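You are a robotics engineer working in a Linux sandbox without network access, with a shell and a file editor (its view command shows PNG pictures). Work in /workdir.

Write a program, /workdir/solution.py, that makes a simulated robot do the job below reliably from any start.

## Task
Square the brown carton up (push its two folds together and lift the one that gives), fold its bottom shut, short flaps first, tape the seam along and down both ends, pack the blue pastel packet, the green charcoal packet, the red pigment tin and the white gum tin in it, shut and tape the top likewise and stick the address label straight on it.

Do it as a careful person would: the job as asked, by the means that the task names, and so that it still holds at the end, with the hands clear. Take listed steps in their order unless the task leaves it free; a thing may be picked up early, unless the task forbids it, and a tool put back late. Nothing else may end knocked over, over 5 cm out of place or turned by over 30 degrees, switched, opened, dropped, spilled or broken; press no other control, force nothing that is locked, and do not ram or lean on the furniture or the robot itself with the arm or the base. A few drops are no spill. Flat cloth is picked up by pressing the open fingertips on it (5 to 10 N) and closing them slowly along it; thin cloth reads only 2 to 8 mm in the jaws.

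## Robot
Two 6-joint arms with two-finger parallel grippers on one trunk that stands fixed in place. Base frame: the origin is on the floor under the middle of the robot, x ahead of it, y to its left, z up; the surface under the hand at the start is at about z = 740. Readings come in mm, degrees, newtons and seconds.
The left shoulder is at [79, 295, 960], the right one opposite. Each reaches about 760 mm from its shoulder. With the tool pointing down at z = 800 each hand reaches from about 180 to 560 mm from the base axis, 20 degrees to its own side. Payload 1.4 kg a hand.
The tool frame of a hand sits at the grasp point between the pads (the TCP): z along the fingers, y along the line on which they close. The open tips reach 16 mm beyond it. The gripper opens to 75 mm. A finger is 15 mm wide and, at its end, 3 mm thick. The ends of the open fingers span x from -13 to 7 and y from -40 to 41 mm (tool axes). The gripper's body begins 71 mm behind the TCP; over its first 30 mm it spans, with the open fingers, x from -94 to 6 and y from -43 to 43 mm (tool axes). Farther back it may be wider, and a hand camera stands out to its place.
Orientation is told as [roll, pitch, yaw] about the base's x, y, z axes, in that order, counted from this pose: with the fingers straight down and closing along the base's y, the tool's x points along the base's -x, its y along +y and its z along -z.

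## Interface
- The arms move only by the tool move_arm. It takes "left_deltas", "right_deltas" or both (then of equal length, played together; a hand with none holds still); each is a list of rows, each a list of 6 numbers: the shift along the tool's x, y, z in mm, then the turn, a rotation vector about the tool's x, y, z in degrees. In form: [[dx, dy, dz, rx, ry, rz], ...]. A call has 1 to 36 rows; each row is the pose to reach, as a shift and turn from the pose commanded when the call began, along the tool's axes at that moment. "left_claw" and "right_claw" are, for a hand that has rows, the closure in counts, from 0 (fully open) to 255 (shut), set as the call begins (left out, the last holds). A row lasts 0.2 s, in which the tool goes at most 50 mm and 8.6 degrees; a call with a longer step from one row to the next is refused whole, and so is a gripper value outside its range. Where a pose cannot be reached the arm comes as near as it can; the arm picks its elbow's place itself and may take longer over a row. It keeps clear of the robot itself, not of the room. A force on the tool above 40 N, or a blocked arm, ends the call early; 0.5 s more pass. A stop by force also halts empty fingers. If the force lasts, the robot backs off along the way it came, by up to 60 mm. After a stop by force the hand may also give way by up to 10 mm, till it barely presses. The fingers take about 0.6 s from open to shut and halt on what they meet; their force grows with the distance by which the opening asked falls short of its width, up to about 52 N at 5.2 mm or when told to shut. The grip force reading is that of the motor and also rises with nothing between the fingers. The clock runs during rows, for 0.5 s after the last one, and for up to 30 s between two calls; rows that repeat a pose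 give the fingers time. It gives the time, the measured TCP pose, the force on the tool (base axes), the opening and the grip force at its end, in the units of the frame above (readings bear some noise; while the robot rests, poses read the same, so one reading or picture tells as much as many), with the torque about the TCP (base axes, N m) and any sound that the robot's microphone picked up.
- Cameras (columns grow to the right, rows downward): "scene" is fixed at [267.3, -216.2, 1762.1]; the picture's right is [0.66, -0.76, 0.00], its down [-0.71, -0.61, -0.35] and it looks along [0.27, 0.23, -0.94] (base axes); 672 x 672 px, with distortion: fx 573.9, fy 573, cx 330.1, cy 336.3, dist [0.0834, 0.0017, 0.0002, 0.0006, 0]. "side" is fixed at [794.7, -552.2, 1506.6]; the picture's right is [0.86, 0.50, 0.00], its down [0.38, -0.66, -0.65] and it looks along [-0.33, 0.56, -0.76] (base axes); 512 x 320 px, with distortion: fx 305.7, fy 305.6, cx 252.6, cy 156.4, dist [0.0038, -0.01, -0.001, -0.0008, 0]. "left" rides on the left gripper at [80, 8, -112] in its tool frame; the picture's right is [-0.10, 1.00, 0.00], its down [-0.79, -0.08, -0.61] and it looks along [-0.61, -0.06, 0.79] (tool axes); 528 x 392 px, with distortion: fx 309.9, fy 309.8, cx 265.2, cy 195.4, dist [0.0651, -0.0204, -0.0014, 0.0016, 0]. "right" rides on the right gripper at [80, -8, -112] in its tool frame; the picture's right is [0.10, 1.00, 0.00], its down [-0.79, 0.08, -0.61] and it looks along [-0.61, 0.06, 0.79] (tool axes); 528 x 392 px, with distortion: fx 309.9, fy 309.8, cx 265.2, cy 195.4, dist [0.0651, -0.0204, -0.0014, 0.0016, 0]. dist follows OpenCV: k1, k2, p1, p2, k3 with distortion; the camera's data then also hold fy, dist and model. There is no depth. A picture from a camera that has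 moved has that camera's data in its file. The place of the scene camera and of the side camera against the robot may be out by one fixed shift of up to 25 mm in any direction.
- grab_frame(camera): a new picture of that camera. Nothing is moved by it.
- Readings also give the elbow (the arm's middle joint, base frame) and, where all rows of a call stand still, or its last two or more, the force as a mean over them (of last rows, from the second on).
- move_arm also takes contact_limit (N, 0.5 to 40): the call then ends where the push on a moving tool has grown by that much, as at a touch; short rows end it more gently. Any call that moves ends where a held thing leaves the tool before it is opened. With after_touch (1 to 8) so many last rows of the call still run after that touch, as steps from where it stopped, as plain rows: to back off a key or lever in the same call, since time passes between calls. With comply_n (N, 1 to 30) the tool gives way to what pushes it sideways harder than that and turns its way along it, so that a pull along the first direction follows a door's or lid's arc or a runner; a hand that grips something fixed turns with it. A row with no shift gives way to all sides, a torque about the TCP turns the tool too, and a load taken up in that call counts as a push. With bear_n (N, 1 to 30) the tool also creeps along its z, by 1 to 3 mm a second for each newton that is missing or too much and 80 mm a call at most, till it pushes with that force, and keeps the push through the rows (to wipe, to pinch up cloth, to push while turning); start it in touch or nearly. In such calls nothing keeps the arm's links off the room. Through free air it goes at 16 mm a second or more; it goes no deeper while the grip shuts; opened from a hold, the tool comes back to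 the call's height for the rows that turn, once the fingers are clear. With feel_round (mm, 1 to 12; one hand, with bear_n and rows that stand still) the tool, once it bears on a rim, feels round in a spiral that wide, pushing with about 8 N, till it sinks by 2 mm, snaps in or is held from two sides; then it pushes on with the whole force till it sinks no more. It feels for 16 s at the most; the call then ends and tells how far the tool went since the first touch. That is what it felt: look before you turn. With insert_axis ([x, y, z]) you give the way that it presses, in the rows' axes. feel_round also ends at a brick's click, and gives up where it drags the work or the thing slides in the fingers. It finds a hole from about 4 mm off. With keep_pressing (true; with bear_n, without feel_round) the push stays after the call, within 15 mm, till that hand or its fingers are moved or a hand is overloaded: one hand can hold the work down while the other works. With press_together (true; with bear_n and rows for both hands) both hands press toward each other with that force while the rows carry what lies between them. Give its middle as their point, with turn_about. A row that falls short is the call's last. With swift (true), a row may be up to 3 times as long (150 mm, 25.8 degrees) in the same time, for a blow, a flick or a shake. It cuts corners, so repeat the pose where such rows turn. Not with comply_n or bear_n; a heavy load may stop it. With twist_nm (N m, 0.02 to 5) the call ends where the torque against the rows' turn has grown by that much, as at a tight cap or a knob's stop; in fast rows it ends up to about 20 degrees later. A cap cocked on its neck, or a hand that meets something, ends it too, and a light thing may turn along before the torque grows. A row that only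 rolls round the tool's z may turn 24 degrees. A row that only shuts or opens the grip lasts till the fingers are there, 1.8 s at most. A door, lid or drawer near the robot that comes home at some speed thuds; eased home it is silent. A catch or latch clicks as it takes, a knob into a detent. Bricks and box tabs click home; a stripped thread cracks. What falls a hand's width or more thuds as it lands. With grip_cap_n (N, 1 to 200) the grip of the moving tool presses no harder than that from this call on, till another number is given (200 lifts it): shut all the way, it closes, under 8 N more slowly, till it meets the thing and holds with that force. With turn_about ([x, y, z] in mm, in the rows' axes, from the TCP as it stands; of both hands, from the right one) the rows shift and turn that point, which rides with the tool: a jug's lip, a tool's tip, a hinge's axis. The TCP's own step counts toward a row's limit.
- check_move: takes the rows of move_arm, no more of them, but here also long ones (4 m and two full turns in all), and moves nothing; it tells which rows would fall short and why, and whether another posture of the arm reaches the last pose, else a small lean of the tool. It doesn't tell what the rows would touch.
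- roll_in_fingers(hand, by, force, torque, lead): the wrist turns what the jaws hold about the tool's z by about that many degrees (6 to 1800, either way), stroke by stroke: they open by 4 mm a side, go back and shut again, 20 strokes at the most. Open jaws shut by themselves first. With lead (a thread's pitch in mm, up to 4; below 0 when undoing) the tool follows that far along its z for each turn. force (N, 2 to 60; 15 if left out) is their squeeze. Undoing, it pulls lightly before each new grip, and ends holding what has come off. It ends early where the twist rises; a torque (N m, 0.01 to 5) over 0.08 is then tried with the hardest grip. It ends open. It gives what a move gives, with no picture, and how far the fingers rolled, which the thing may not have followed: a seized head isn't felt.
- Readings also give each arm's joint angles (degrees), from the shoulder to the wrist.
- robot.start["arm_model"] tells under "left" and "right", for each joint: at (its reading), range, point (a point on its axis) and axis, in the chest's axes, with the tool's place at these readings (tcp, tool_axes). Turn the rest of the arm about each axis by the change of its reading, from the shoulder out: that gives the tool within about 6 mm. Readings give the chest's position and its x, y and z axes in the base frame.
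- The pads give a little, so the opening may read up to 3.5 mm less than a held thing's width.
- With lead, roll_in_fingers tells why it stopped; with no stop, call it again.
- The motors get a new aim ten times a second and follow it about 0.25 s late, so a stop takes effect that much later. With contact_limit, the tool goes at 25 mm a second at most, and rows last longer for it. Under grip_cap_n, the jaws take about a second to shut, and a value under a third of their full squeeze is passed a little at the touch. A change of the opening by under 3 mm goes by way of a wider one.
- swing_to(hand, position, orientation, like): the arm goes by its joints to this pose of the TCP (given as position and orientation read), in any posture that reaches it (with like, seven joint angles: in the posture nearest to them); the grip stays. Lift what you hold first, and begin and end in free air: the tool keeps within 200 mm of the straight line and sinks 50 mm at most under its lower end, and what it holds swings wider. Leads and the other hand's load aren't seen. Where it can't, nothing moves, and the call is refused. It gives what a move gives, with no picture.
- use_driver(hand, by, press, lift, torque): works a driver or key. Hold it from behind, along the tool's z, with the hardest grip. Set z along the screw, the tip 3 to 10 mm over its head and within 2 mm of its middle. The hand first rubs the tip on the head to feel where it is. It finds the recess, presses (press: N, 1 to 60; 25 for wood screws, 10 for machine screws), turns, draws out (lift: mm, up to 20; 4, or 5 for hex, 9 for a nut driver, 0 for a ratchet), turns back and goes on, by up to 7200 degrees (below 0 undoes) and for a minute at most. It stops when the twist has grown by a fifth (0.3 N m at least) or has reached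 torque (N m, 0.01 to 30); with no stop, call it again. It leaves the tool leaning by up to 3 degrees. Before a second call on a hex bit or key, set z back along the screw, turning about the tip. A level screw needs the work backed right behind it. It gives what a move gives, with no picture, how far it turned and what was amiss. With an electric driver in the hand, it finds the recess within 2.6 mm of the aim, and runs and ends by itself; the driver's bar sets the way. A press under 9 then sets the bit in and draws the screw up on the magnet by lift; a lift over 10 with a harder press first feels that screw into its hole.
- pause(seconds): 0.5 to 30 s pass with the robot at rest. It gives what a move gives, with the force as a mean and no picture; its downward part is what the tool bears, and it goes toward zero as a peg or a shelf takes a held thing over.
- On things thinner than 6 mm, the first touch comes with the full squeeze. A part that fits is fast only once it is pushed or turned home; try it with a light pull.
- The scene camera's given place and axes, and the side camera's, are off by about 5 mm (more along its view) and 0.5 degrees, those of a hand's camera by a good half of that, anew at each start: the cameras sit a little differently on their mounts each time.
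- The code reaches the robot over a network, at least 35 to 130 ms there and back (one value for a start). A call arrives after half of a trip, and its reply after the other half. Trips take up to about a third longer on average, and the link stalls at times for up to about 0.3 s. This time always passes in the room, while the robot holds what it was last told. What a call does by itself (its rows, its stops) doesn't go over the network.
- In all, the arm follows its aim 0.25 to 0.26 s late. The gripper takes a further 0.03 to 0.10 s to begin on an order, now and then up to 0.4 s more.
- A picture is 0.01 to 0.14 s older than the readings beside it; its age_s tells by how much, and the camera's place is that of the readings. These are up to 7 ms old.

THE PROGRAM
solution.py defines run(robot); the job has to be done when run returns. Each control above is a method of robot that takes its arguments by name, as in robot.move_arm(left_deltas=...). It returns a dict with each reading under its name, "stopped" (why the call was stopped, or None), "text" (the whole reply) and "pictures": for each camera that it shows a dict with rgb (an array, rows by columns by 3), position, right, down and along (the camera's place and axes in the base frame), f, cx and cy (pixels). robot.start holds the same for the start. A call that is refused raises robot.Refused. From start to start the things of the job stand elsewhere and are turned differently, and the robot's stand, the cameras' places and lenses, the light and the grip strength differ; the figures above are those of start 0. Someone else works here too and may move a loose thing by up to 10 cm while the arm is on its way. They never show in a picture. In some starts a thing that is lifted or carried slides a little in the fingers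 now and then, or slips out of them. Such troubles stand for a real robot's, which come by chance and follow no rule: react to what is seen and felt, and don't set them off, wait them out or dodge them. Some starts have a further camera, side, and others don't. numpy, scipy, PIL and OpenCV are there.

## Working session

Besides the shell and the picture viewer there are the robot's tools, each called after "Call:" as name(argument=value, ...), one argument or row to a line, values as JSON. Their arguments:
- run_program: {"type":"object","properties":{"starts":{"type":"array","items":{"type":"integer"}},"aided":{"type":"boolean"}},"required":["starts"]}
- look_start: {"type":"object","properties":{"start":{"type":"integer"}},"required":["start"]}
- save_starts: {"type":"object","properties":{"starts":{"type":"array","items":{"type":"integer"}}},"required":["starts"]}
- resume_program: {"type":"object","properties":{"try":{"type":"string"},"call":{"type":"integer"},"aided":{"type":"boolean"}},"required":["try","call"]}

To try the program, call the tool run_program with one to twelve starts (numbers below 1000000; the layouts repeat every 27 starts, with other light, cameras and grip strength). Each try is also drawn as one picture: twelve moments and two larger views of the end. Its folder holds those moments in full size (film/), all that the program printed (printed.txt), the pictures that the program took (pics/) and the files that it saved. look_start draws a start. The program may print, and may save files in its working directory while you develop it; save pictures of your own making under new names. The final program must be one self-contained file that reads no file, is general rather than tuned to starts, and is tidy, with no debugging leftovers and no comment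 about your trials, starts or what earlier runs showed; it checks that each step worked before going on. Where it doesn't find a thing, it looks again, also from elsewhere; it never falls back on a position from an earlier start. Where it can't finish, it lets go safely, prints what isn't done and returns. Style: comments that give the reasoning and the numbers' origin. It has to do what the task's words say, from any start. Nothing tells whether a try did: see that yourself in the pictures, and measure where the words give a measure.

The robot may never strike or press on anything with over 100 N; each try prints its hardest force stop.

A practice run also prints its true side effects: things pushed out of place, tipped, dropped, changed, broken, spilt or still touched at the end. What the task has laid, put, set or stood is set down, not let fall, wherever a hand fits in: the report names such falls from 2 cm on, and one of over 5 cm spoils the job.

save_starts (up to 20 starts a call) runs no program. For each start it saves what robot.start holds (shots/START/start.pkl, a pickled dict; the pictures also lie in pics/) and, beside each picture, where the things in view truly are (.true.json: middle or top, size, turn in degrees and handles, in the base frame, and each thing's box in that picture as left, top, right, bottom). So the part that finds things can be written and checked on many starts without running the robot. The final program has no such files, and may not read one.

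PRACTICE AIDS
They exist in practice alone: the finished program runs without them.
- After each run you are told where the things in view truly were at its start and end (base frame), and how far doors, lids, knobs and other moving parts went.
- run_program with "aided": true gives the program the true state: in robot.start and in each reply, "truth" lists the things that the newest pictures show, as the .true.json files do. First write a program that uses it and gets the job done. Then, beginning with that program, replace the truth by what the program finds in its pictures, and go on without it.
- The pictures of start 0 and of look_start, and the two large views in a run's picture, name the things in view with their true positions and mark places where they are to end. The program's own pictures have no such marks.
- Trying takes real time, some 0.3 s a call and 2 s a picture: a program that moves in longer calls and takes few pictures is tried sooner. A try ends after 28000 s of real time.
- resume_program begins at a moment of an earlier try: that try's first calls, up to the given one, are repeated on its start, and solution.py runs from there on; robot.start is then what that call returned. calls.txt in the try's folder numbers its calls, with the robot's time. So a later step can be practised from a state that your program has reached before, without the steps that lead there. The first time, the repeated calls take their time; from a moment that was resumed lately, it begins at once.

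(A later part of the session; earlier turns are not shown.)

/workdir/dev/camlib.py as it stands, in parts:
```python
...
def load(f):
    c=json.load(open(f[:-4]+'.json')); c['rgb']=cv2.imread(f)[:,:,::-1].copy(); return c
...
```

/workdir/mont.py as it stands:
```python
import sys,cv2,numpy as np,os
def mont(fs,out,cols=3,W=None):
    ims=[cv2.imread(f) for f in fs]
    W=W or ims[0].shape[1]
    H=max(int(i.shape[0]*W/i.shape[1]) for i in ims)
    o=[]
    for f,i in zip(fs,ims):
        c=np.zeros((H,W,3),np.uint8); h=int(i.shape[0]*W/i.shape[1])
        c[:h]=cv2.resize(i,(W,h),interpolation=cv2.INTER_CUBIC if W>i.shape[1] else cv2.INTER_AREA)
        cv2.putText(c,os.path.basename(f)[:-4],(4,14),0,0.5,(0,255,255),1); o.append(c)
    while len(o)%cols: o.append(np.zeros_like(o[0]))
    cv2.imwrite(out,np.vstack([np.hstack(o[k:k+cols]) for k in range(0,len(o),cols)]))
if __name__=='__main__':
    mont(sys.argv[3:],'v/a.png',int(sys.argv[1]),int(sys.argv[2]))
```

Call:
run_program(
  starts=[6,13,21,9],
  aided=true,
)

```text
start 6: the program ran to its end; ended at 191 s after 67 calls; force stops 0; side effects: none; picture: runs/036_start6/film.png
truly, at the start (base frame, mm): brown carton middle [455.0, -65.0, 742.0], turned -90.0 degrees; blue pastel packet middle [427.0, 185.0, 752.0], turned 106.0 degrees; brown carton inside top [410.0, -65.0, 828.0], turned -90.0 degrees; green charcoal packet middle [335.0, 150.0, 751.0], turned -94.0 degrees; red pigment tin middle [531.0, 276.0, 761.0], turned -90.0 degrees; white gum tin middle [603.0, 266.0, 758.0], turned -108.0 degrees; address label middle [620.0, 155.0, 815.0], turned -90.0 degrees; brown carton left bottom flap middle [365.0, -30.0, 749.0], turned to 0.0 degrees (shut 90.0, open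 0.0); brown carton front bottom flap middle [361.0, -65.0, 742.0], turned to 0.0 degrees (shut 90.0, open 0.0); brown carton back bottom flap middle [361.0, -235.0, 752.0], turned to 0.0 degrees (shut 90.0, open 0.0); brown carton left wall middle [455.0, -30.0, 749.0], turned to 2.0 degrees (shut 90.0, open 0.0); brown carton right bottom flap middle [365.0, -270.0, 745.0], turned to -0.0 degrees (shut 90.0, open 0.0); brown carton back wall middle [455.0, -235.0, 752.0], turned to 178.0 degrees (shut 90.0, open 0.0); label feeder middle [646.0, 155.0, 777.0], turned -90.0 degrees; brown carton right wall middle [455.0, -270.0, 745.0], turned to 2.0 degrees (shut 90.0, open 0.0); brown carton left top flap middle [545.0, -30.0, 749.0], turned to 0.0 degrees (shut 90.0, open 0.0)
truly, at the end (base frame, mm): brown carton middle [455.0, -65.0, 742.0], turned -90.0 degrees; blue pastel packet middle [427.0, 185.0, 752.0], turned 106.0 degrees; brown carton inside top [410.0, -65.0, 828.0], turned -90.0 degrees; green charcoal packet middle [335.0, 150.0, 751.0], turned -94.0 degrees; red pigment tin middle [531.0, 276.0, 761.0], turned -90.0 degrees; white gum tin middle [603.0, 266.0, 758.0], turned -108.0 degrees; address label middle [620.0, 155.0, 815.0], turned -90.0 degrees; brown carton right bottom flap middle [365.0, -270.0, 745.0], turned to -0.0 degrees (shut 90.0, open 0.0); brown carton back bottom flap middle [361.0, -235.0, 752.0], turned to 0.0 degrees (shut 90.0, open 0.0); red tape gun middle [474.0, -486.0, 769.0], turned 10.0 degrees; brown carton right wall middle [455.0, -270.0, 745.0], turned to 2.0 degrees (shut 90.0, open 0.0); brown carton left bottom flap middle [365.0, -30.0, 749.0], turned to 0.0 degrees (shut 90.0, open 0.0); brown carton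 back wall middle [455.0, -235.0, 752.0], turned to 178.0 degrees (shut 90.0, open 0.0); brown carton left wall middle [455.0, -30.0, 749.0], turned to 2.0 degrees (shut 90.0, open 0.0); brown carton front bottom flap middle [361.0, -65.0, 742.0], turned to 0.0 degrees (shut 90.0, open 0.0); label feeder middle [646.0, 155.0, 777.0], turned -90.0 degrees
truly, parts that move: brown carton left bottom flap turns from 90 (shut) to 0 (open) degrees: 0 at the start, 0 to 0 on the way, 0 at the end; brown carton front bottom flap turns from 90 (shut) to 0 (open) degrees: 0 at the start, 0 to 0 on the way, 0 at the end; brown carton back bottom flap turns from 90 (shut) to 0 (open) degrees: 0 at the start, 0 to 0 on the way, 0 at the end; brown carton left wall turns from 90 (shut) to 0 (open) degrees: 2 at the start, 2 to 2 on the way, 2 at the end; brown carton right bottom flap turns from 90 (shut) to 0 (open) degrees: -0 at the start, -0 to -0 on the way, -0 at the end; brown carton back wall turns from 90 (shut) to 0 (open) degrees: 178 at the start, 178 to 178 on the way, 178 at the end; brown carton right wall turns from 90 (shut) to 0 (open) degrees: 2 at the start, 2 to 2 on the way, 2 at the end; brown carton left top flap turns from 90 (shut) to 0 (open) degrees: 0 at the start, 0 to 0 on the way, 0 at the end
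{'left': array([ -45. ,  -16.7,  118.7,   77.9,   90. , -180. ]), 'right': array([-45. , -16.7, 118.7,  77.9,  90. , 180. ])}
right 17.5 [  52.6   32.7  104.4   62.6  152.5 -106.8] [-0.3  0.2 -0.  -0.2 -0.8 -0.3]
right 21.3 [ 67.3 -19.7 129.9  60.8 137.3 -59.3] [-0.3 -0.6 -0.2 -0.7  0.1 -0.1]
right 25.5 [11.1 14.7 88.1 67.3 74.2  1.4] [-0.   0.3  0.3  0.3  0.5 -0. ]
right 29.1 [-28.5  14.2 125.2  72.1  25.1  -9.5] [ 0.3 -0.8  0.1 -0.3  0.6  0.4]
right 34.2 [ 18.2 -33.3 132.4  52.5  79.7  69.4] [-0.5 -0.8 -0.3  0.2 -0.4 -0.5]
right 37.6 [ -8.9  10.  132.5  26.2  44.4 105.2] [ 0.4  0.3  0.4 -0.3  0.8  0.3]
right 41.3 [-23.1 -39.7 167.6   0.5  48.4 104.1] [ 0.7 -1.   0.2 -0.4  0.5  0.2]
right 45.7 [ 35.1  17.5 111.8  26.6 116.2  83.2] [ 0.1  0.3  0.2  0.  -0.5  0.1]
right 49.3 [ 35.2  46.2  63.3  76.9 125.4  65.9] [ 0.1 -0.3  0.7 -0.1 -0.2  0. ]
right 54.6 [ -3.8  54.9  48.4  81.6  45.7 107.4] [-0.1 -0.4  0.6 -0.2  0.5  0.1]
right 67.0 [  -5.9   49.6   51.5   82.1   58.5 -102.4] [ 0.2  0.6  0.   0.5 -0.1  0.3]
right 72.5 [   5.6   -7.1  138.7   19.2   64.5 -104.6] [-0.2 -0.3 -0.2  0.4 -0.1 -0.2]
right 75.8 [  30.2  -26.9  165.    -8.6  106.6 -107.3] [-0.2 -0.6  0.  -0.2 -0.2  0. ]
right 82.6 [  67.4   60.6   50.8   77.7  145.8 -102.5] [-0.1 -0.3  0.5  0.  -0.5  0. ]
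left 112.8 [  25.7    5.5  131.3   -1.8   59.8 -111.7] [-0.2  0.1  0.1  0.5 -0.1 -0.2]
left 115.8 [  52.7   29.1  105.1   -5.9   95.5 -106. ] [ 0.2  0.1  0.5  0.4  0.3 -0. ]
left 120.4 [  48.8   14.6   84.2   64.   100.7 -101.6] [-0.1  0.2  0.4  0.  -0.4 -0.1]
left 123.7 [ 29.6  38.1  63.6  64.7  58.  -93.9] [-0.1  0.1  0.3  1.6  0.2 -0.2]
left 128.1 [ 79.7  26.3  71.6  81.5 115.  -27.8] [ 0.2  0.7 -0.5  0.3 -0.5 -0. ]
left 131.2 [ 75.5  11.  105.4  44.3 129.8 -20.6] [-0.   0.1 -0.   0.4 -0.4 -0.1]
left 135.6 [ 69.6  56.2  56.   64.8 147.5 -83.3] [ 0.1 -0.2  0.4  0.3 -0.8  0.4]
left 153.2 [13.7 44.9 79.5 65.5 45.5 21.2] [ 0.2 -0.   0.3 -0.1  0.4 -0.4]
left 156.0 [34.4 12.5 98.5 59.5 64.5 53.8] [ 0.1 -0.1 -0.3  0.1 -0.2 -0.3]
left 159.6 [ 69.4  34.8  66.7  61.6 115.4  93.1] [ 0.1 -0.1  0.1  0.2 -0.6 -0.3]
left 163.9 [ 60.1  15.3 121.6   1.4 110.1 110.4] [ 0.1  0.  -0.2  0.6 -0.4 -0.1]
left 168.1 [ 25.7   8.3 139.2 -12.9  49.2  95.8] [0.  0.  0.  0.2 0.4 0.2]
left 171.4 [  3.5  32.8 107.3  25.7  27.3 112.3] [-0.2  0.1  0.5 -0.1  0.6 -0.1]
left 175.6 [21.7 62.7 46.1 69.1 39.3 87.1] [ 0.1 -0.5  0.6 -0.1  0.   0.3]

start 13: the program ran to its end; ended at 208 s after 71 calls; force stops 0; side effects: none; picture: runs/036_start13/film.png
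truly, at the start (base frame, mm): brown carton middle [323.0, -86.0, 742.0], turned -71.0 degrees; blue pastel packet middle [396.0, 153.0, 752.0], turned -160.0 degrees; brown carton inside top [281.0, -100.0, 828.0], turned -71.0 degrees; green charcoal packet middle [377.0, 330.0, 751.0], turned -97.0 degrees; red pigment tin middle [561.0, -10.0, 761.0], turned 127.0 degrees; white gum tin middle [498.0, 286.0, 758.0], turned 101.0 degrees; address label middle [610.0, 165.0, 815.0], turned -53.0 degrees; brown carton left wall middle [311.0, -53.0, 749.0], turned to 2.0 degrees (shut 90.0, open 0.0); brown carton front bottom flap middle [234.0, -117.0, 742.0], turned to 0.0 degrees (shut 90.0, open 0.0); brown carton left bottom flap middle [226.0, -82.0, 749.0], turned to 0.0 degrees (shut 90.0, open 0.0); brown carton left top flap middle [396.0, -23.0, 749.0], turned to 0.0 degrees (shut 90.0, open 0.0); brown carton front top flap middle [411.0, -55.0, 742.0], turned to 0.0 degrees (shut 90.0, open 0.0); brown carton back wall middle [379.0, -246.0, 752.0], turned to 178.0 degrees (shut 90.0, open 0.0); brown carton back bottom flap middle [290.0, -277.0, 752.0], turned to 0.0 degrees (shut 90.0, open 0.0); brown carton back top flap middle [467.0, -215.0, 752.0], turned to 0.0 degrees (shut 90.0, open 0.0); brown carton right wall middle [390.0, -279.0, 745.0], turned to 2.0 degrees (shut 90.0, open 0.0)
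truly, at the end (base frame, mm): brown carton middle [323.0, -86.0, 742.0], turned -71.0 degrees; blue pastel packet middle [396.0, 153.0, 752.0], turned -160.0 degrees; brown carton inside top [281.0, -100.0, 828.0], turned -71.0 degrees; green charcoal packet middle [377.0, 330.0, 751.0], turned -97.0 degrees; red pigment tin middle [561.0, -10.0, 761.0], turned 127.0 degrees; white gum tin middle [498.0, 286.0, 758.0], turned 101.0 degrees; address label middle [610.0, 165.0, 815.0], turned -53.0 degrees; brown carton right bottom flap middle [306.0, -309.0, 745.0], turned to -0.0 degrees (shut 90.0, open 0.0); brown carton back bottom flap middle [290.0, -277.0, 752.0], turned to 0.0 degrees (shut 90.0, open 0.0); red tape gun middle [424.0, -486.0, 769.0], turned 10.0 degrees; brown carton right wall middle [390.0, -279.0, 745.0], turned to 2.0 degrees (shut 90.0, open 0.0); brown carton back wall middle [379.0, -246.0, 752.0], turned to 178.0 degrees (shut 90.0, open 0.0); brown carton left top flap middle [396.0, -23.0, 749.0], turned to 0.0 degrees (shut 90.0, open 0.0); brown carton left wall middle [311.0, -53.0, 749.0], turned to 2.0 degrees (shut 90.0, open 0.0); brown carton right top flap middle [475.0, -249.0, 745.0], turned to -0.0 degrees (shut 90.0, open 0.0); label feeder middle [631.0, 181.0, 777.0], turned -53.0 degrees
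truly, parts that move: brown carton left wall turns from 90 (shut) to 0 (open) degrees: 2 at the start, 2 to 2 on the way, 2 at the end; brown carton front bottom flap turns from 90 (shut) to 0 (open) degrees: 0 at the start, 0 to 0 on the way, 0 at the end; brown carton left bottom flap turns from 90 (shut) to 0 (open) degrees: 0 at the start, 0 to 0 on the way, 0 at the end; brown carton left top flap turns from 90 (shut) to 0 (open) degrees: 0 at the start, 0 to 0 on the way, 0 at the end; brown carton front top flap turns from 90 (shut) to 0 (open) degrees: 0 at the start, 0 to 0 on the way, 0 at the end; brown carton back wall turns from 90 (shut) to 0 (open) degrees: 178 at the start, 178 to 178 on the way, 178 at the end; brown carton back bottom flap turns from 90 (shut) to 0 (open) degrees: 0 at the start, 0 to 0 on the way, 0 at the end; brown carton back top flap turns from 90 (shut) to 0 (open) degrees: 0 at the start, 0 to 0 on the way, 0 at the end
{'left': array([ -45. ,  -16.7,  118.7,   77.9,   90. , -180. ]), 'right': array([-45. , -16.7, 118.7,  77.9,  90. , 180. ])}
right 16.7 [  60.8    4.2  123.5   30.   130.  -103.3] [ 0.1  0.4 -0.2  0.4 -0.7  0.5]
right 20.7 [ 18.5  19.   92.7  77.1  79.3 -61.5] [-0.1  0.   0.8 -0.   0.1  0.2]
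right 23.8 [ 55.9  33.6  79.3  77.6 120.  -41.3] [ 0.2  0.1  0.5  0.4 -0.4  0.1]
right 27.3 [ 12.  -18.2 113.8  81.2  97.8 -18.5] [ 0.  -1.   0.1  0.5 -0.2  0.1]
right 31.0 [-25.   35.  101.9  82.   49.6 -38.7] [-0.2  0.2  0.3 -0.   0.5 -0.2]
right 44.5 [  -2.8   -5.3  133.5   35.4   73.9 -101.3] [ 0.   0.4  0.1 -0.2  0.3 -0.2]
right 48.3 [ 17.8 -57.5 148.6  50.5  87.6 -84.5] [-0.5 -1.  -0.4 -0.  -0.4 -0.3]
right 54.8 [ -9.5   5.1 133.3  47.1  44.3  25.4] [ 0.   0.5  0.  -0.1  0.7 -0.1]
right 58.7 [41.8 25.  82.9 73.8 85.8 81.6] [ 0.2 -0.6  1.1 -0.2 -0.1  0.1]
right 61.4 [ 11.7  55.6  51.7  81.6  59.3 101.8] [-0.4 -0.5  1.1 -0.5  0.7  0.1]
right 64.7 [  3.1   9.9  96.3  73.9  53.8 107.3] [-0.2  0.3 -0.4  0.3  0.4 -0.3]
right 68.0 [-42.8 -14.4 141.5  77.4  31.4  89.3] [ 0.6 -0.9 -0.2  0.1  0.7  0.7]
right 97.8 [ 13.  -19.3 150.4  14.1  64.1  82.9] [-0.  -0.6 -0.3  0.4  0.3 -0.1]
right 101.3 [ 55.1 -17.8 115.3  64.5 105.4 100.5] [ 0.1  0.8  0.8 -0.2 -0.1  0.2]
left 141.8 [  63.1   40.1   79.7   33.9  109.  -103.4] [ 0.2  0.7 -1.2  0.6 -0.4 -0.2]
left 144.7 [ 45.9  17.5 116.6   4.6  94.5 -74.9] [ 0.1  0.3 -0.3  0.4  0.2  0.1]
left 147.4 [ 61.7 -18.3 130.8  31.2 103.  -56.6] [ 0.  -0.7 -0.1 -0.2  0.1  0.1]
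left 150.1 [ 83.5  13.6  95.3  46.5 132.4 -53.3] [ 0.1  0.1  0.7 -0.3 -0.7 -0.1]
left 153.8 [ 68.8  39.6  45.5  78.7 118.1 -68.8] [-0.1 -0.6  1.  -0.2  0.  -0.1]
left 157.3 [ 45.6  18.8  93.8  61.8  77.1 -61.7] [ 0.1  0.2  0.2 -0.3  0.1  0.2]
left 160.0 [ 39.9  44.3  61.7  54.3  57.  -93.3] [ 0.2  0.2 -0.6 -0.   0.3  0.2]
left 166.4 [ 27.   -4.3 119.7  49.4  53.   10.7] [-0.  -0.1 -0.2 -0.   0.3 -0.4]
left 169.7 [39.8 39.8 75.9 43.5 64.2 48.6] [-0.1 -0.1  0.5 -0.1 -0.3 -0.1]
left 174.6 [ 10.2  29.2 101.2  59.1  25.2  87.5] [-0.   0.9 -0.7  1.   0.8 -0.6]
left 178.1 [ 17.4  61.5  49.3  73.7  31.9 106. ] [ 0.  -0.6  0.9 -0.  -0.7  0.2]
left 182.2 [62.1  8.5 94.3 62.7 90.  99. ] [-0.1  0.1 -0.5  0.1 -0.2 -0.2]
left 185.9 [ 61.2  55.8  41.8  62.8  91.9 110.1] [ 0.1 -0.3  0.6 -0.5 -0.   0.1]
left 191.6 [ 40.6   5.  133.9  -9.8  64.  111.8] [ 0.   0.3 -0.5  0.4  0.2  0.2]

start 21: the program ran to its end; ended at 153 s after 69 calls; force stops 0; side effects: none; picture: runs/036_start21/film.png
truly, at the start (base frame, mm): brown carton middle [345.0, -164.0, 742.0], turned -57.0 degrees; blue pastel packet middle [386.0, 53.0, 752.0], turned 157.0 degrees; brown carton inside top [307.0, -188.0, 828.0], turned -57.0 degrees; green charcoal packet middle [268.0, 91.0, 751.0], turned -112.0 degrees; red pigment tin middle [432.0, 147.0, 761.0], turned -24.0 degrees; white gum tin middle [487.0, 32.0, 758.0], turned 69.0 degrees; address label middle [580.0, 72.0, 815.0], turned -77.0 degrees; brown carton front bottom flap middle [266.0, -215.0, 742.0], turned to 0.0 degrees (shut 90.0, open 0.0); brown carton left bottom flap middle [250.0, -183.0, 749.0], turned to 0.0 degrees (shut 90.0, open 0.0); brown carton left wall middle [325.0, -134.0, 749.0],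 turned to 2.0 degrees (shut 90.0, open 0.0); brown carton back bottom flap middle [359.0, -357.0, 752.0], turned to 0.0 degrees (shut 90.0, open 0.0); brown carton back wall middle [438.0, -306.0, 752.0], turned to 178.0 degrees (shut 90.0, open 0.0); brown carton right bottom flap middle [382.0, -384.0, 745.0], turned to -0.0 degrees (shut 90.0, open 0.0); brown carton front top flap middle [423.0, -112.0, 742.0], turned to 0.0 degrees (shut 90.0, open 0.0); brown carton left top flap middle [401.0, -85.0, 749.0], turned to 0.0 degrees (shut 90.0, open 0.0); brown carton back top flap middle [516.0, -254.0, 752.0], turned to 0.0 degrees (shut 90.0, open 0.0)
truly, at the end (base frame, mm): brown carton middle [345.0, -164.0, 742.0], turned -57.0 degrees; blue pastel packet middle [386.0, 53.0, 752.0], turned 157.0 degrees; brown carton inside top [307.0, -188.0, 828.0], turned -57.0 degrees; green charcoal packet middle [268.0, 91.0, 751.0], turned -112.0 degrees; red pigment tin middle [432.0, 147.0, 761.0], turned -24.0 degrees; white gum tin middle [487.0, 32.0, 758.0], turned 69.0 degrees; address label middle [580.0, 72.0, 815.0], turned -77.0 degrees; brown carton left bottom flap middle [250.0, -183.0, 749.0], turned to 0.0 degrees (shut 90.0, open 0.0); brown carton left wall middle [325.0, -134.0, 749.0], turned to 2.0 degrees (shut 90.0, open 0.0); brown carton front bottom flap middle [266.0, -215.0, 742.0], turned to 0.0 degrees (shut 90.0, open 0.0); brown carton left top flap middle [401.0, -85.0, 749.0], turned to 0.0 degrees (shut 90.0, open 0.0); brown carton front top flap middle [423.0, -112.0, 742.0], turned to 0.0 degrees (shut 90.0, open 0.0); brown carton back bottom flap middle [359.0, -357.0, 752.0], turned to 0.0 degrees (shut 90.0, open 0.0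); brown carton back wall middle [438.0, -306.0, 752.0], turned to 178.0 degrees (shut 90.0, open 0.0); brown carton right bottom flap middle [382.0, -384.0, 745.0], turned to -0.0 degrees (shut 90.0, open 0.0); brown carton back top flap middle [516.0, -254.0, 752.0], turned to 0.0 degrees (shut 90.0, open 0.0)
truly, parts that move: brown carton front bottom flap turns from 90 (shut) to 0 (open) degrees: 0 at the start, 0 to 0 on the way, 0 at the end; brown carton left bottom flap turns from 90 (shut) to 0 (open) degrees: 0 at the start, 0 to 0 on the way, 0 at the end; brown carton left wall turns from 90 (shut) to 0 (open) degrees: 2 at the start, 2 to 2 on the way, 2 at the end; brown carton back bottom flap turns from 90 (shut) to 0 (open) degrees: 0 at the start, 0 to 0 on the way, 0 at the end; brown carton back wall turns from 90 (shut) to 0 (open) degrees: 178 at the start, 178 to 178 on the way, 178 at the end; brown carton right bottom flap turns from 90 (shut) to 0 (open) degrees: -0 at the start, -0 to -0 on the way, -0 at the end; brown carton front top flap turns from 90 (shut) to 0 (open) degrees: 0 at the start, 0 to 0 on the way, 0 at the end; brown carton left top flap turns from 90 (shut) to 0 (open) degrees: 0 at the start, 0 to 0 on the way, 0 at the end
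{'left': array([ -45. ,  -16.7,  118.7,   77.9,   90. , -180. ]), 'right': array([-45. , -16.7, 118.7,  77.9,  90. , 180. ])}
right 16.4 [ 31.5  45.6  64.7  77.7 115.8 -90.7] [-0.2 -0.6  1.3 -0.2 -0.2 -0.2]
right 20.1 [-17.7  21.9  87.2  70.6  66.8 -67.2] [-0.1  0.5 -0.4  0.1  0.3 -0.2]
right 24.2 [ 20.6 -40.2 141.8  49.5 106.1 -76.3] [ 0.3 -0.6 -0.4  0.2  0.   0.4]
right 27.5 [ 66.1 -23.1 132.9  81.2 144.1 -41.1] [-0.1  0.6  0.5 -0.2 -0.7 -0.3]
right 41.2 [ 52.3   8.9 127.4  29.4 137.9 -75.9] [-0.1  0.   0.3 -0.5 -0.5 -0.4]
right 46.4 [-31.1 -51.7 132.5  73.4  78.4 -72.4] [-0.1 -1.  -0.2  0.1 -0.  -0. ]
right 53.7 [ -5.5 -17.6 139.9  33.7  58.   52.4] [-0.1  1.  -0.1  0.2  0.1 -0.4]
right 56.8 [-32.  -51.2 140.9  74.1  54.7  72.9] [ 0.6 -1.  -0.1 -0.2  0.4  0.3]
right 57.8 [-83.  -57.5 148.5  79.3  35.9  81. ] [50.8  5.2 -7.7 -5.1 18.9 -7.5]
right 63.1 [-23.2  30.2 102.4  53.3  46.4 112.5] [40.9  6.8  1.4  5.3 22.7 -6.9]
right 66.5 [  2.9  34.2  73.3  76.9  92.5 105.5] [46.   7.6 15.3 -4.9 14.6 -1.8]
right 68.1 [ 48.2   5.6  98.5  82.7 107.9  68.9] [16.4 28.4 -0.7 -8.2 -0.6 23.4]
right 69.4 [ 30.5 -39.1 133.1  58.2 101.7  89.6] [ 33.8  66.7 -28.7  12.1   5.7   6.1]
right 71.0 [ 24.3 -26.4 164.1  -3.8 118.1 112.8] [ 38.6  54.3 -53.3  64.2  -5.4 -12.9]
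left 84.7 [  43.7   44.8   69.9   38.3   58.8 -111.1] [-55.7  -9.2  16.1  -6.8   1.    1.8]
left 88.4 [ 61.1  -0.2 115.7  28.  102.7 -57. ] [-52.1  -6.8   4.9   2.8   2.9   4.4]
left 91.1 [ 72.8  20.3  86.7  53.2 115.3 -82.8] [-52.4  -4.9   6.7   1.2   1.2   5.8]
left 94.0 [ 83.9  45.2  47.5  75.9 125.7 -77.4] [-53.   -4.6   7.9   0.6   0.2   5.7]
left 98.2 [ 47.2  42.8  43.2  81.6  82.8 -19.2] [-55.2 -12.   18.6  -6.4   0.8   2.4]
left 102.1 [44.5 41.4 72.  46.7 66.8 40.2] [-55.3 -10.3  14.4  -6.    0.9   1.9]
left 104.6 [ 48.8  10.3 102.8  51.1  61.5  13.8] [-53.7  -8.9   9.3  -3.    1.4   4.6]
left 108.0 [ 71.1  36.5  57.1  68.4 107.3  49.4] [-53.3  -7.2  11.5  -2.8   0.8   4.4]
left 112.1 [ 41.9  62.8  42.8  48.5  48.5 108.3] [-56.3 -13.6  25.5 -12.2   1.4   1.5]
left 115.4 [ 18.6  35.9  90.3  45.5  25.1 107.1] [-58.   -8.1  13.   -5.8   0.7  -0.4]
left 119.3 [ 52.3  15.9 121.7 -14.4  60.5  90.2] [-53.9  -6.6   8.6  -2.4   3.1   2.3]
left 122.6 [ 64.2  36.2  84.1  25.9 107.1 109.6] [-53.9  -6.3  10.2  -2.5   1.7   3.2]
left 144.5 [ 45.6   4.8 133.6  -9.   74.7 -97.2] [-53.8  -7.9   8.    0.    2.8   2.3]
left 148.0 [  66.8   31.   110.6  -15.1  123.8 -110.1] [-53.1  -5.    7.7   0.1   3.1   3.4]

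start 9: the program ran to its end; ended at 158 s after 65 calls; force stops 0; side effects: none; picture: runs/036_start9/film.png
truly, at the start (base frame, mm): brown carton middle [407.0, -191.0, 742.0], turned -63.0 degrees; blue pastel packet middle [366.0, 185.0, 752.0], turned -74.0 degrees; brown carton inside top [367.0, -211.0, 828.0], turned -63.0 degrees; green charcoal packet middle [365.0, 54.0, 751.0], turned -69.0 degrees; red pigment tin middle [585.0, 180.0, 761.0], turned -159.0 degrees; white gum tin middle [510.0, 24.0, 758.0], turned 119.0 degrees; address label middle [685.0, 26.0, 815.0], turned -98.0 degrees; brown carton left bottom flap middle [311.0, -200.0, 749.0], turned to 0.0 degrees (shut 90.0, open 0.0); brown carton front bottom flap middle [323.0, -233.0, 742.0], turned to 0.0 degrees (shut 90.0, open 0.0); brown carton left wall middle [391.0, -159.0, 749.0], turned to 2.0 degrees (shut 90.0, open 0.0); brown carton left top flap middle [472.0, -119.0, 749.0], turned to 0.0 degrees (shut 90.0, open 0.0); brown carton front top flap middle [491.0, -148.0, 742.0], turned to 0.0 degrees (shut 90.0, open 0.0); brown carton back bottom flap middle [400.0, -385.0, 752.0], turned to 0.0 degrees (shut 90.0, open 0.0); brown carton back wall middle [484.0, -342.0, 752.0], turned to 178.0 degrees (shut 90.0, open 0.0); brown carton back top flap middle [567.0, -300.0, 752.0], turned to 0.0 degrees (shut 90.0, open 0.0); brown carton right top flap middle [580.0, -333.0, 745.0], turned to -0.0 degrees (shut 90.0, open 0.0)
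truly, at the end (base frame, mm): brown carton middle [407.0, -191.0, 742.0], turned -63.0 degrees; blue pastel packet middle [366.0, 185.0, 752.0], turned -74.0 degrees; brown carton inside top [367.0, -211.0, 828.0], turned -63.0 degrees; green charcoal packet middle [365.0, 54.0, 751.0], turned -69.0 degrees; red pigment tin middle [585.0, 180.0, 761.0], turned -159.0 degrees; white gum tin middle [510.0, 24.0, 758.0], turned 119.0 degrees; address label middle [685.0, 26.0, 815.0], turned -98.0 degrees; brown carton back bottom flap middle [400.0, -385.0, 752.0], turned to 0.0 degrees (shut 90.0, open 0.0); brown carton front bottom flap middle [323.0, -233.0, 742.0], turned to 0.0 degrees (shut 90.0, open 0.0); brown carton left bottom flap middle [311.0, -200.0, 749.0], turned to 0.0 degrees (shut 90.0, open 0.0); brown carton back wall middle [484.0, -342.0, 752.0], turned to 178.0 degrees (shut 90.0, open 0.0); red tape gun middle [474.0, -586.0, 769.0], turned 10.0 degrees; brown carton left wall middle [391.0, -159.0, 749.0], turned to 2.0 degrees (shut 90.0, open 0.0); brown carton back top flap middle [567.0, -300.0, 752.0], turned to 0.0 degrees (shut 90.0, open 0.0); brown carton right top flap middle [580.0, -333.0, 745.0], turned to -0.0 degrees (shut 90.0, open 0.0); brown carton front top flap middle [491.0, -148.0, 742.0], turned to 0.0 degrees (shut 90.0, open 0.0)
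truly, parts that move: brown carton left bottom flap turns from 90 (shut) to 0 (open) degrees: 0 at the start, 0 to 0 on the way, 0 at the end; brown carton front bottom flap turns from 90 (shut) to 0 (open) degrees: 0 at the start, 0 to 0 on the way, 0 at the end; brown carton left wall turns from 90 (shut) to 0 (open) degrees: 2 at the start, 2 to 2 on the way, 2 at the end; brown carton left top flap turns from 90 (shut) to 0 (open) degrees: 0 at the start, 0 to 0 on the way, 0 at the end; brown carton front top flap turns from 90 (shut) to 0 (open) degrees: 0 at the start, 0 to 0 on the way, 0 at the end; brown carton back bottom flap turns from 90 (shut) to 0 (open) degrees: 0 at the start, 0 to 0 on the way, 0 at the end; brown carton back wall turns from 90 (shut) to 0 (open) degrees: 178 at the start, 178 to 178 on the way, 178 at the end; brown carton back top flap turns from 90 (shut) to 0 (open) degrees: 0 at the start, 0 to 0 on the way, 0 at the end
{'left': array([ -45. ,  -16.7,  118.7,   77.9,   90. , -180. ]), 'right': array([-45. , -16.7, 118.7,  77.9,  90. , 180. ])}
right 15.4 [  61.9   32.4  101.3   47.2  146.3 -112.3] [ 0.3  0.2  0.5  0.2 -0.6  0.6]
right 19.1 [ 24.9  54.9  47.9  82.  116.6 -98. ] [-0.3 -0.7  1.1 -0.1  0.1  0.2]
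right 22.4 [-21.   28.7  84.7  75.3  82.9 -72.4] [-0.1  0.3 -0.2 -0.3  0.4  0.2]
right 26.1 [ 26.9  15.2 124.4  35.6 136.2 -21. ] [-0.2  0.1  0.  -0.1 -0.7 -0.1]
right 30.0 [ 29.2 -40.2 138.   53.7 111.6  36.3] [-0.  -1.1 -0.1 -0.1  0.   0.1]
right 35.1 [-23.1   6.8  89.3  81.7  67.4  90.2] [-0.   0.4  0.9 -0.1  0.3 -0.1]
right 38.4 [-24.   51.7  54.1  81.9  46.   96.5] [ 0.  -0.7  1.8  0.7  0.5  0.1]
right 42.7 [37.8  5.7 87.8 74.2 99.9 97.5] [ 0.1 -0.2 -0.4 -0.2 -0.3  0.2]
right 46.6 [ -1.3   8.3 123.1  16.8  66.8 112.5] [-0.   0.4 -0.4  0.4  0.3 -0. ]
right 49.7 [ 10.1 -12.9 157.7 -14.8 107.5 102.5] [-0.2 -0.2 -0.4  0.2 -0.1 -0.2]
right 55.4 [-45.9  -2.  124.4  56.3  40.1  10.4] [-0.1  0.8  0.6 -0.2  0.5 -0.2]
right 60.5 [-30.6 -37.1 129.1  62.1  78.6 -72. ] [-0.2 -1.  -0.  -0.   0.4  0.2]
right 63.7 [ -2.7  -8.  143.2  15.4  90.3 -94.8] [ 0.   0.4 -0.3  0.7  0.1  0.1]
right 67.2 [  46.   -26.   151.6   13.1  137.1 -107.5] [ 0.2 -0.8 -0.3  0.  -0.6  0.4]
left 96.2 [  54.3   28.6   88.3   30.6   91.5 -110.3] [ 0.1 -0.   1.  -0.1  0.3 -0.2]
left 98.7 [ 39.6  52.1  57.2  41.   75.1 -99.7] [-0.1 -0.3  0.   0.2  0.2  0.2]
left 101.6 [ 59.6  39.9  46.4  78.7 103.7 -91. ] [ 0.2  0.7  0.1 -0.1  0.   0.4]
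left 105.3 [ 70.8  56.8  55.5  34.4 132.1 -37.8] [-0.  -0.2 -0.2  0.3 -0.3  0. ]
left 108.7 [ 67.9  43.6  89.9 -12.6 125.8 -83.4] [ 0.2  1.  -0.4  0.8 -0.2  0.1]
left 112.4 [ 43.   16.8 118.7  -5.6  72.6 -99. ] [ 0.2  0.4 -0.2 -0.1  0.4 -0.1]
left 118.3 [34.2 54.2 49.  65.7 46.2 -0.6] [ 0.2 -0.4  0.6 -0.2  0.4  0.1]
left 121.1 [45.9 23.9 85.  56.9 60.7 10.6] [-0.2  0.5 -0.5  0.4  0.1  0.2]
left 125.4 [ 60.6  18.8 101.4  15.6 103.1  77.2] [-0.3  0.5 -0.   0.2 -0.  -0.2]
left 128.5 [ 64.8  29.5  72.2  56.1 107.7  95.8] [-0.3 -0.4  1.1 -0.5  0.  -0. ]
left 131.4 [ 52.1  60.2  48.1  34.4  69.4 111.5] [-0.1 -0.7  1.9 -0.6  0.3  0.2]
left 134.1 [36.2 45.9 83.2  6.  52.3 86.2] [-0.   1.   0.1  0.   0.3  0.2]
left 137.4 [ 35.5  15.3 127.4 -13.2  38.7  90.7] [ 0.3  0.3  0.3 -0.3  0.6  0.5]
left 141.6 [ 20.1  49.1  67.4  52.   25.4 110.6] [ 0.  -0.4  0.6 -0.1  0.6  0.2]
```

```bash
cd /workdir; python3 - <<'EOF'
import pickle,numpy as np
d=pickle.load(open('runs/036_start21/data.pkl','rb'))
for i in (7,8,9,13,14):
    print(i,d['D'][i]['r']['text'][:900].split('truth')[0],'\n')
L=pickle.load(open('runs/036_start21/log.pkl','rb'))
for l in L:
    r=l['r']
    if 55<r['time_s']<90: print(r['time_s'],r['stopped'],r['left_joint angles'],r['right_joint angles'],[k for k in r if k not in L[1]['r']])
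print(L[1]['r'].keys())
EOF
sed -n 20,45p runs/036_start21/calls.txt | cut -c1-200
```

```text
7 time_s: 56.8
left_position: [182.9, 479.2, 980.5]
left_orientation: [-0.2, 0.3, -72.3]
left_ft_force: [1.6, 0.6, 0.2]
left_moment: [0.03, 0.0, 0.0]
left_opening: 75.0
left_gripper_force: 0.1
left_joint angles: [-44.9, -17.3, 0.0, 119.1, 78.2, 90.4, -117.2]
left_elbow: [19.0, 259.1, 1211.7]
right_position: [211.9, -240.7, 1006.3]
right_orientation: [29.6, 25.9, -92.2]
right_ft_force: [1.5, 0.6, 1.7]
right_moment: [-0.09, -0.05, 0.02]
right_opening: 75.0
right_gripper_force: 0.0
right_joint angles: [-31.4, -52.2, 0.0, 140.8, 73.9, 55.1, 73.2]
right_elbow: [-100.9, -201.9, 1122.1]
right joints allow a turn about the tool's z of: [0.0, -240.0]
chest position: [-0.0, -0.1, 960.1]
chest axes: [[1.0, 0.0, 0.0], [0.0, 1.0, 0.0], [0.0, 0.0, 1.0]] 

8 time_s: 57.8
left_position: [182.9, 479.2, 980.5]
left_orientation: [-0.2, 0.3, -72.3]
left_ft_force: [0.5, 1.1, -0.4]
left_moment: [0.05, -0.04, 0.01]
left_opening: 75.0
left_gripper_force: 0.0
left_joint angles: [-44.9, -17.3, 0.0, 119.1, 78.2, 90.4, -117.2]
left_elbow: [19.0, 259.1, 1211.7]
right_position: [212.2, -241.8, 1007.2]
right_orientation: [29.5, 26.3, -93.0]
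right_ft_force: [2.2, 1.5, 1.0]
right_moment: [-0.07, -0.03, -0.01]
right_opening: 75.0
right_gripper_force: 0.1
right_joint angles: [-32.2, -52.3, 0.0, 140.8, 74.2, 54.8, 73.5]
right_elbow: [-100.0, -198.8, 1122.1]
right hand out of reach, approached as far as the arm can: row 1 (row 1: the arm would meet the robot's body; short by 6.0 mm and 4.0 degrees)
right joints allow a turn about the tool's z of: [0.0, -240.0]
chest position: [-0.0, -0.1, 960.1]
chest axes: [[1.0, 0.0, 0.0], [0.0, 1.0, 0.0], [0.0, 0.0, 1.0]] 

9 time_s: 63.1
left_position: [182.8, 479.1, 980.5]
left_orientation: [-0.2, 0.3, -72.3]
left_ft_force: [0.9, -0.7, 0.8]
left_moment: [0.03, -0.05, 0.01]
left_opening: 75.0
left_gripper_force: 0.1
left_joint angles: [-44.9, -17.3, 0.0, 119.2, 78.2, 90.4, -117.2]
left_elbow: [19.0, 259.1, 1211.7]
right_position: [335.1, -108.5, 813.1]
right_orientation: [-25.0, 13.6, -94.5]
right_ft_force: [-3.3, -1.8, 0.5]
right_moment: [0.03, 0.05, 0.05]
right_opening: 75.0
right_gripper_force: 0.2
right_joint angles: [17.7, 37.0, 0.0, 103.8, 58.6, 69.1, 105.6]
right_elbow: [230.0, -246.0, 1171.1]
right joints allow a turn about the tool's z of: [10.0, -230.0]
chest position: [-0.0, -0.1, 960.1]
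chest axes: [[1.0, 0.0, 0.0], [0.0, 1.0, 0.0], [0.0, 0.0, 1.0]] 

13 time_s: 71.0
left_position: [182.6, 478.9, 980.4]
left_orientation: [-0.3, 0.3, -72.3]
left_ft_force: [1.1, 1.4, 0.2]
left_moment: [0.02, -0.02, 0.03]
left_opening: 75.0
left_gripper_force: 0.1
left_joint angles: [-44.9, -17.3, 0.0, 119.2, 78.2, 90.4, -117.2]
left_elbow: [18.2, 259.2, 1211.8]
right_position: [208.4, -64.1, 815.8]
right_orientation: [-16.5, -24.6, -29.6]
right_ft_force: [-0.3, -0.7, 1.1]
right_moment: [-0.02, 0.09, 0.03]
right_opening: 75.0
right_gripper_force: 0.0
right_joint angles: [62.9, 27.9, 0.0, 110.8, 60.4, 112.7, 99.9]
right_elbow: [125.0, -172.0, 1192.9]
right hand out of reach, approached as far as the arm can: row 4 (row 4: the arm would meet the robot's body; short by 10.0 mm and 2.0 degrees)
right joints allow a turn about the tool's z of: [0.0, -60.0]
chest position: [-0.0, -0.1, 960.1]
chest axes: [[1.0, 0.0, 0.0], [0.0, 1.0, 0.0], [0.0, 0.0, 1.0]] 

14 time_s: 84.7
left_position: [593.2, 364.0, 891.7]
left_orientation: [36.8, -15.8, -110.1]
left_ft_force: [-5.9, -0.8, 0.0]
left_moment: [0.07, 0.07, -0.01]
left_opening: 75.0
left_gripper_force: 0.0
left_joint angles: [-12.0, 35.6, 0.0, 86.0, 31.5, 59.8, -109.3]
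left_elbow: [229.7, 335.9, 1174.8]
right_position: [187.4, -69.6, 814.6]
right_orientation: [-32.9, -13.2, -9.1]
right_ft_force: [1.1, 2.7, -1.5]
right_moment: [-0.04, -0.03, 0.07]
right_opening: 75.0
right_gripper_force: 0.0
right_joint angles: [64.4, 37.8, 0.0, 100.7, 71.2, 109.8, 82.7]
right_elbow: [138.9, -136.2, 1168.9]
left joints allow a turn about the tool's z of: [10.0, -230.0]
chest position: [-0.0, -0.1, 960.1]
chest axes: [[1.0, 0.0, 0.0], [0.0, 1.0, 0.0], [0.0, 0.0, 1.0]] 

56.8 None [-44.9, -17.3, 0.0, 119.1, 78.2, 90.4, -117.2] [-31.4, -52.2, 0.0, 140.8, 73.9, 55.1, 73.2] []
57.8 None [-44.9, -17.3, 0.0, 119.1, 78.2, 90.4, -117.2] [-32.2, -52.3, 0.0, 140.8, 74.2, 54.8, 73.5] ['right hand out of reach, approached as far as the arm can']
63.1 None [-44.9, -17.3, 0.0, 119.2, 78.2, 90.4, -117.2] [17.7, 37.0, 0.0, 103.8, 58.6, 69.1, 105.6] []
66.5 None [-44.9, -17.3, 0.0, 119.2, 78.2, 90.4, -117.2] [48.9, 41.8, 0.0, 88.6, 72.0, 107.1, 103.7] []
68.1 None [-44.9, -17.3, 0.0, 119.2, 78.2, 90.4, -117.2] [64.6, 34.0, 0.0, 97.8, 74.5, 107.3, 92.3] ['right hand out of reach, approached as far as the arm can']
69.4 None [-44.9, -17.3, 0.0, 119.2, 78.2, 90.4, -117.2] [64.3, 27.6, 0.0, 104.4, 70.3, 107.4, 95.7] ['right hand out of reach, approached as far as the arm can']
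71.0 None [-44.9, -17.3, 0.0, 119.2, 78.2, 90.4, -117.2] [62.9, 27.9, 0.0, 110.8, 60.4, 112.7, 99.9] ['right hand out of reach, approached as far as the arm can']
74.5 None [-44.9, -17.3, 0.0, 119.2, 78.2, 90.4, -117.2] [63.0, 37.4, 0.0, 100.6, 70.0, 109.9, 51.5] ['right hand out of reach, approached as far as the arm can']
75.3 None [-44.9, -17.4, 0.0, 119.2, 78.2, 90.4, -117.2] [63.0, 37.5, 0.0, 100.6, 70.0, 109.9, 51.4] ['right hand out of reach, approached as far as the arm can']
76.3 None [-44.9, -17.4, 0.0, 119.2, 78.2, 90.4, -117.2] [63.1, 37.4, 0.0, 100.4, 70.1, 110.0, 51.1] []
77.4 None [-37.3, -14.8, 0.0, 118.2, 77.7, 90.3, -117.1] [63.8, 38.4, 0.0, 98.0, 70.9, 109.9, 51.4] ['right hand out of reach, approached as far as the arm can']
79.4 None [-37.2, -14.7, 0.0, 118.1, 77.7, 90.3, -117.1] [64.3, 38.0, 0.0, 100.6, 71.2, 109.8, 80.9] ['right hand out of reach, approached as far as the arm can']
80.2 None [-37.2, -14.7, 0.0, 118.1, 77.7, 90.3, -117.1] [64.3, 37.9, 0.0, 100.6, 71.2, 109.8, 82.3] ['right hand out of reach, approached as far as the arm can']
84.7 None [-12.0, 35.6, 0.0, 86.0, 31.5, 59.8, -109.3] [64.4, 37.8, 0.0, 100.7, 71.2, 109.8, 82.7] []
88.4 None [9.0, -7.0, 0.0, 120.6, 30.8, 105.6, -52.6] [64.4, 37.8, 0.0, 100.7, 71.2, 109.8, 82.7] []
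dict_keys(['stopped', 'time_s', 'left_position', 'left_orientation', 'left_ft_force', 'left_moment', 'left_opening', 'left_gripper_force', 'left_joint angles', 'left_elbow', 'right_position', 'right_orientation', 'right_ft_force', 'right_moment', 'right_opening', 'right_gripper_force', 'right_joint angles', 'right_elbow', "left joints allow a turn about the tool's z of", "right joints allow a turn about the tool's z of", 'chest position', 'chest axes', 'truth'])
20 57.8 s move_arm
21 57.9 s grab_frame
22 63.1 s move_arm
23 63.2 s grab_frame
24 66.5 s move_arm
25 66.6 s grab_frame
26 68.1 s move_arm
27 68.2 s grab_frame
28 69.4 s move_arm
29 69.5 s grab_frame
30 71.0 s move_arm
31 71.0 s grab_frame
32 74.5 s move_arm
33 75.3 s move_arm
34 76.3 s move_arm
35 77.4 s move_arm
36 79.4 s move_arm
37 80.2 s move_arm
38 84.7 s move_arm
39 84.8 s grab_frame
40 88.4 s move_arm
41 88.5 s grab_frame
42 91.1 s move_arm
43 91.2 s grab_frame
44 94.0 s move_arm
45 94.2 s grab_frame
```

```bash
cd /workdir; python3 mont.py 5 380 $(ls runs/036_start13/pics/*.png | head -20)
```

```text
(no output)
```

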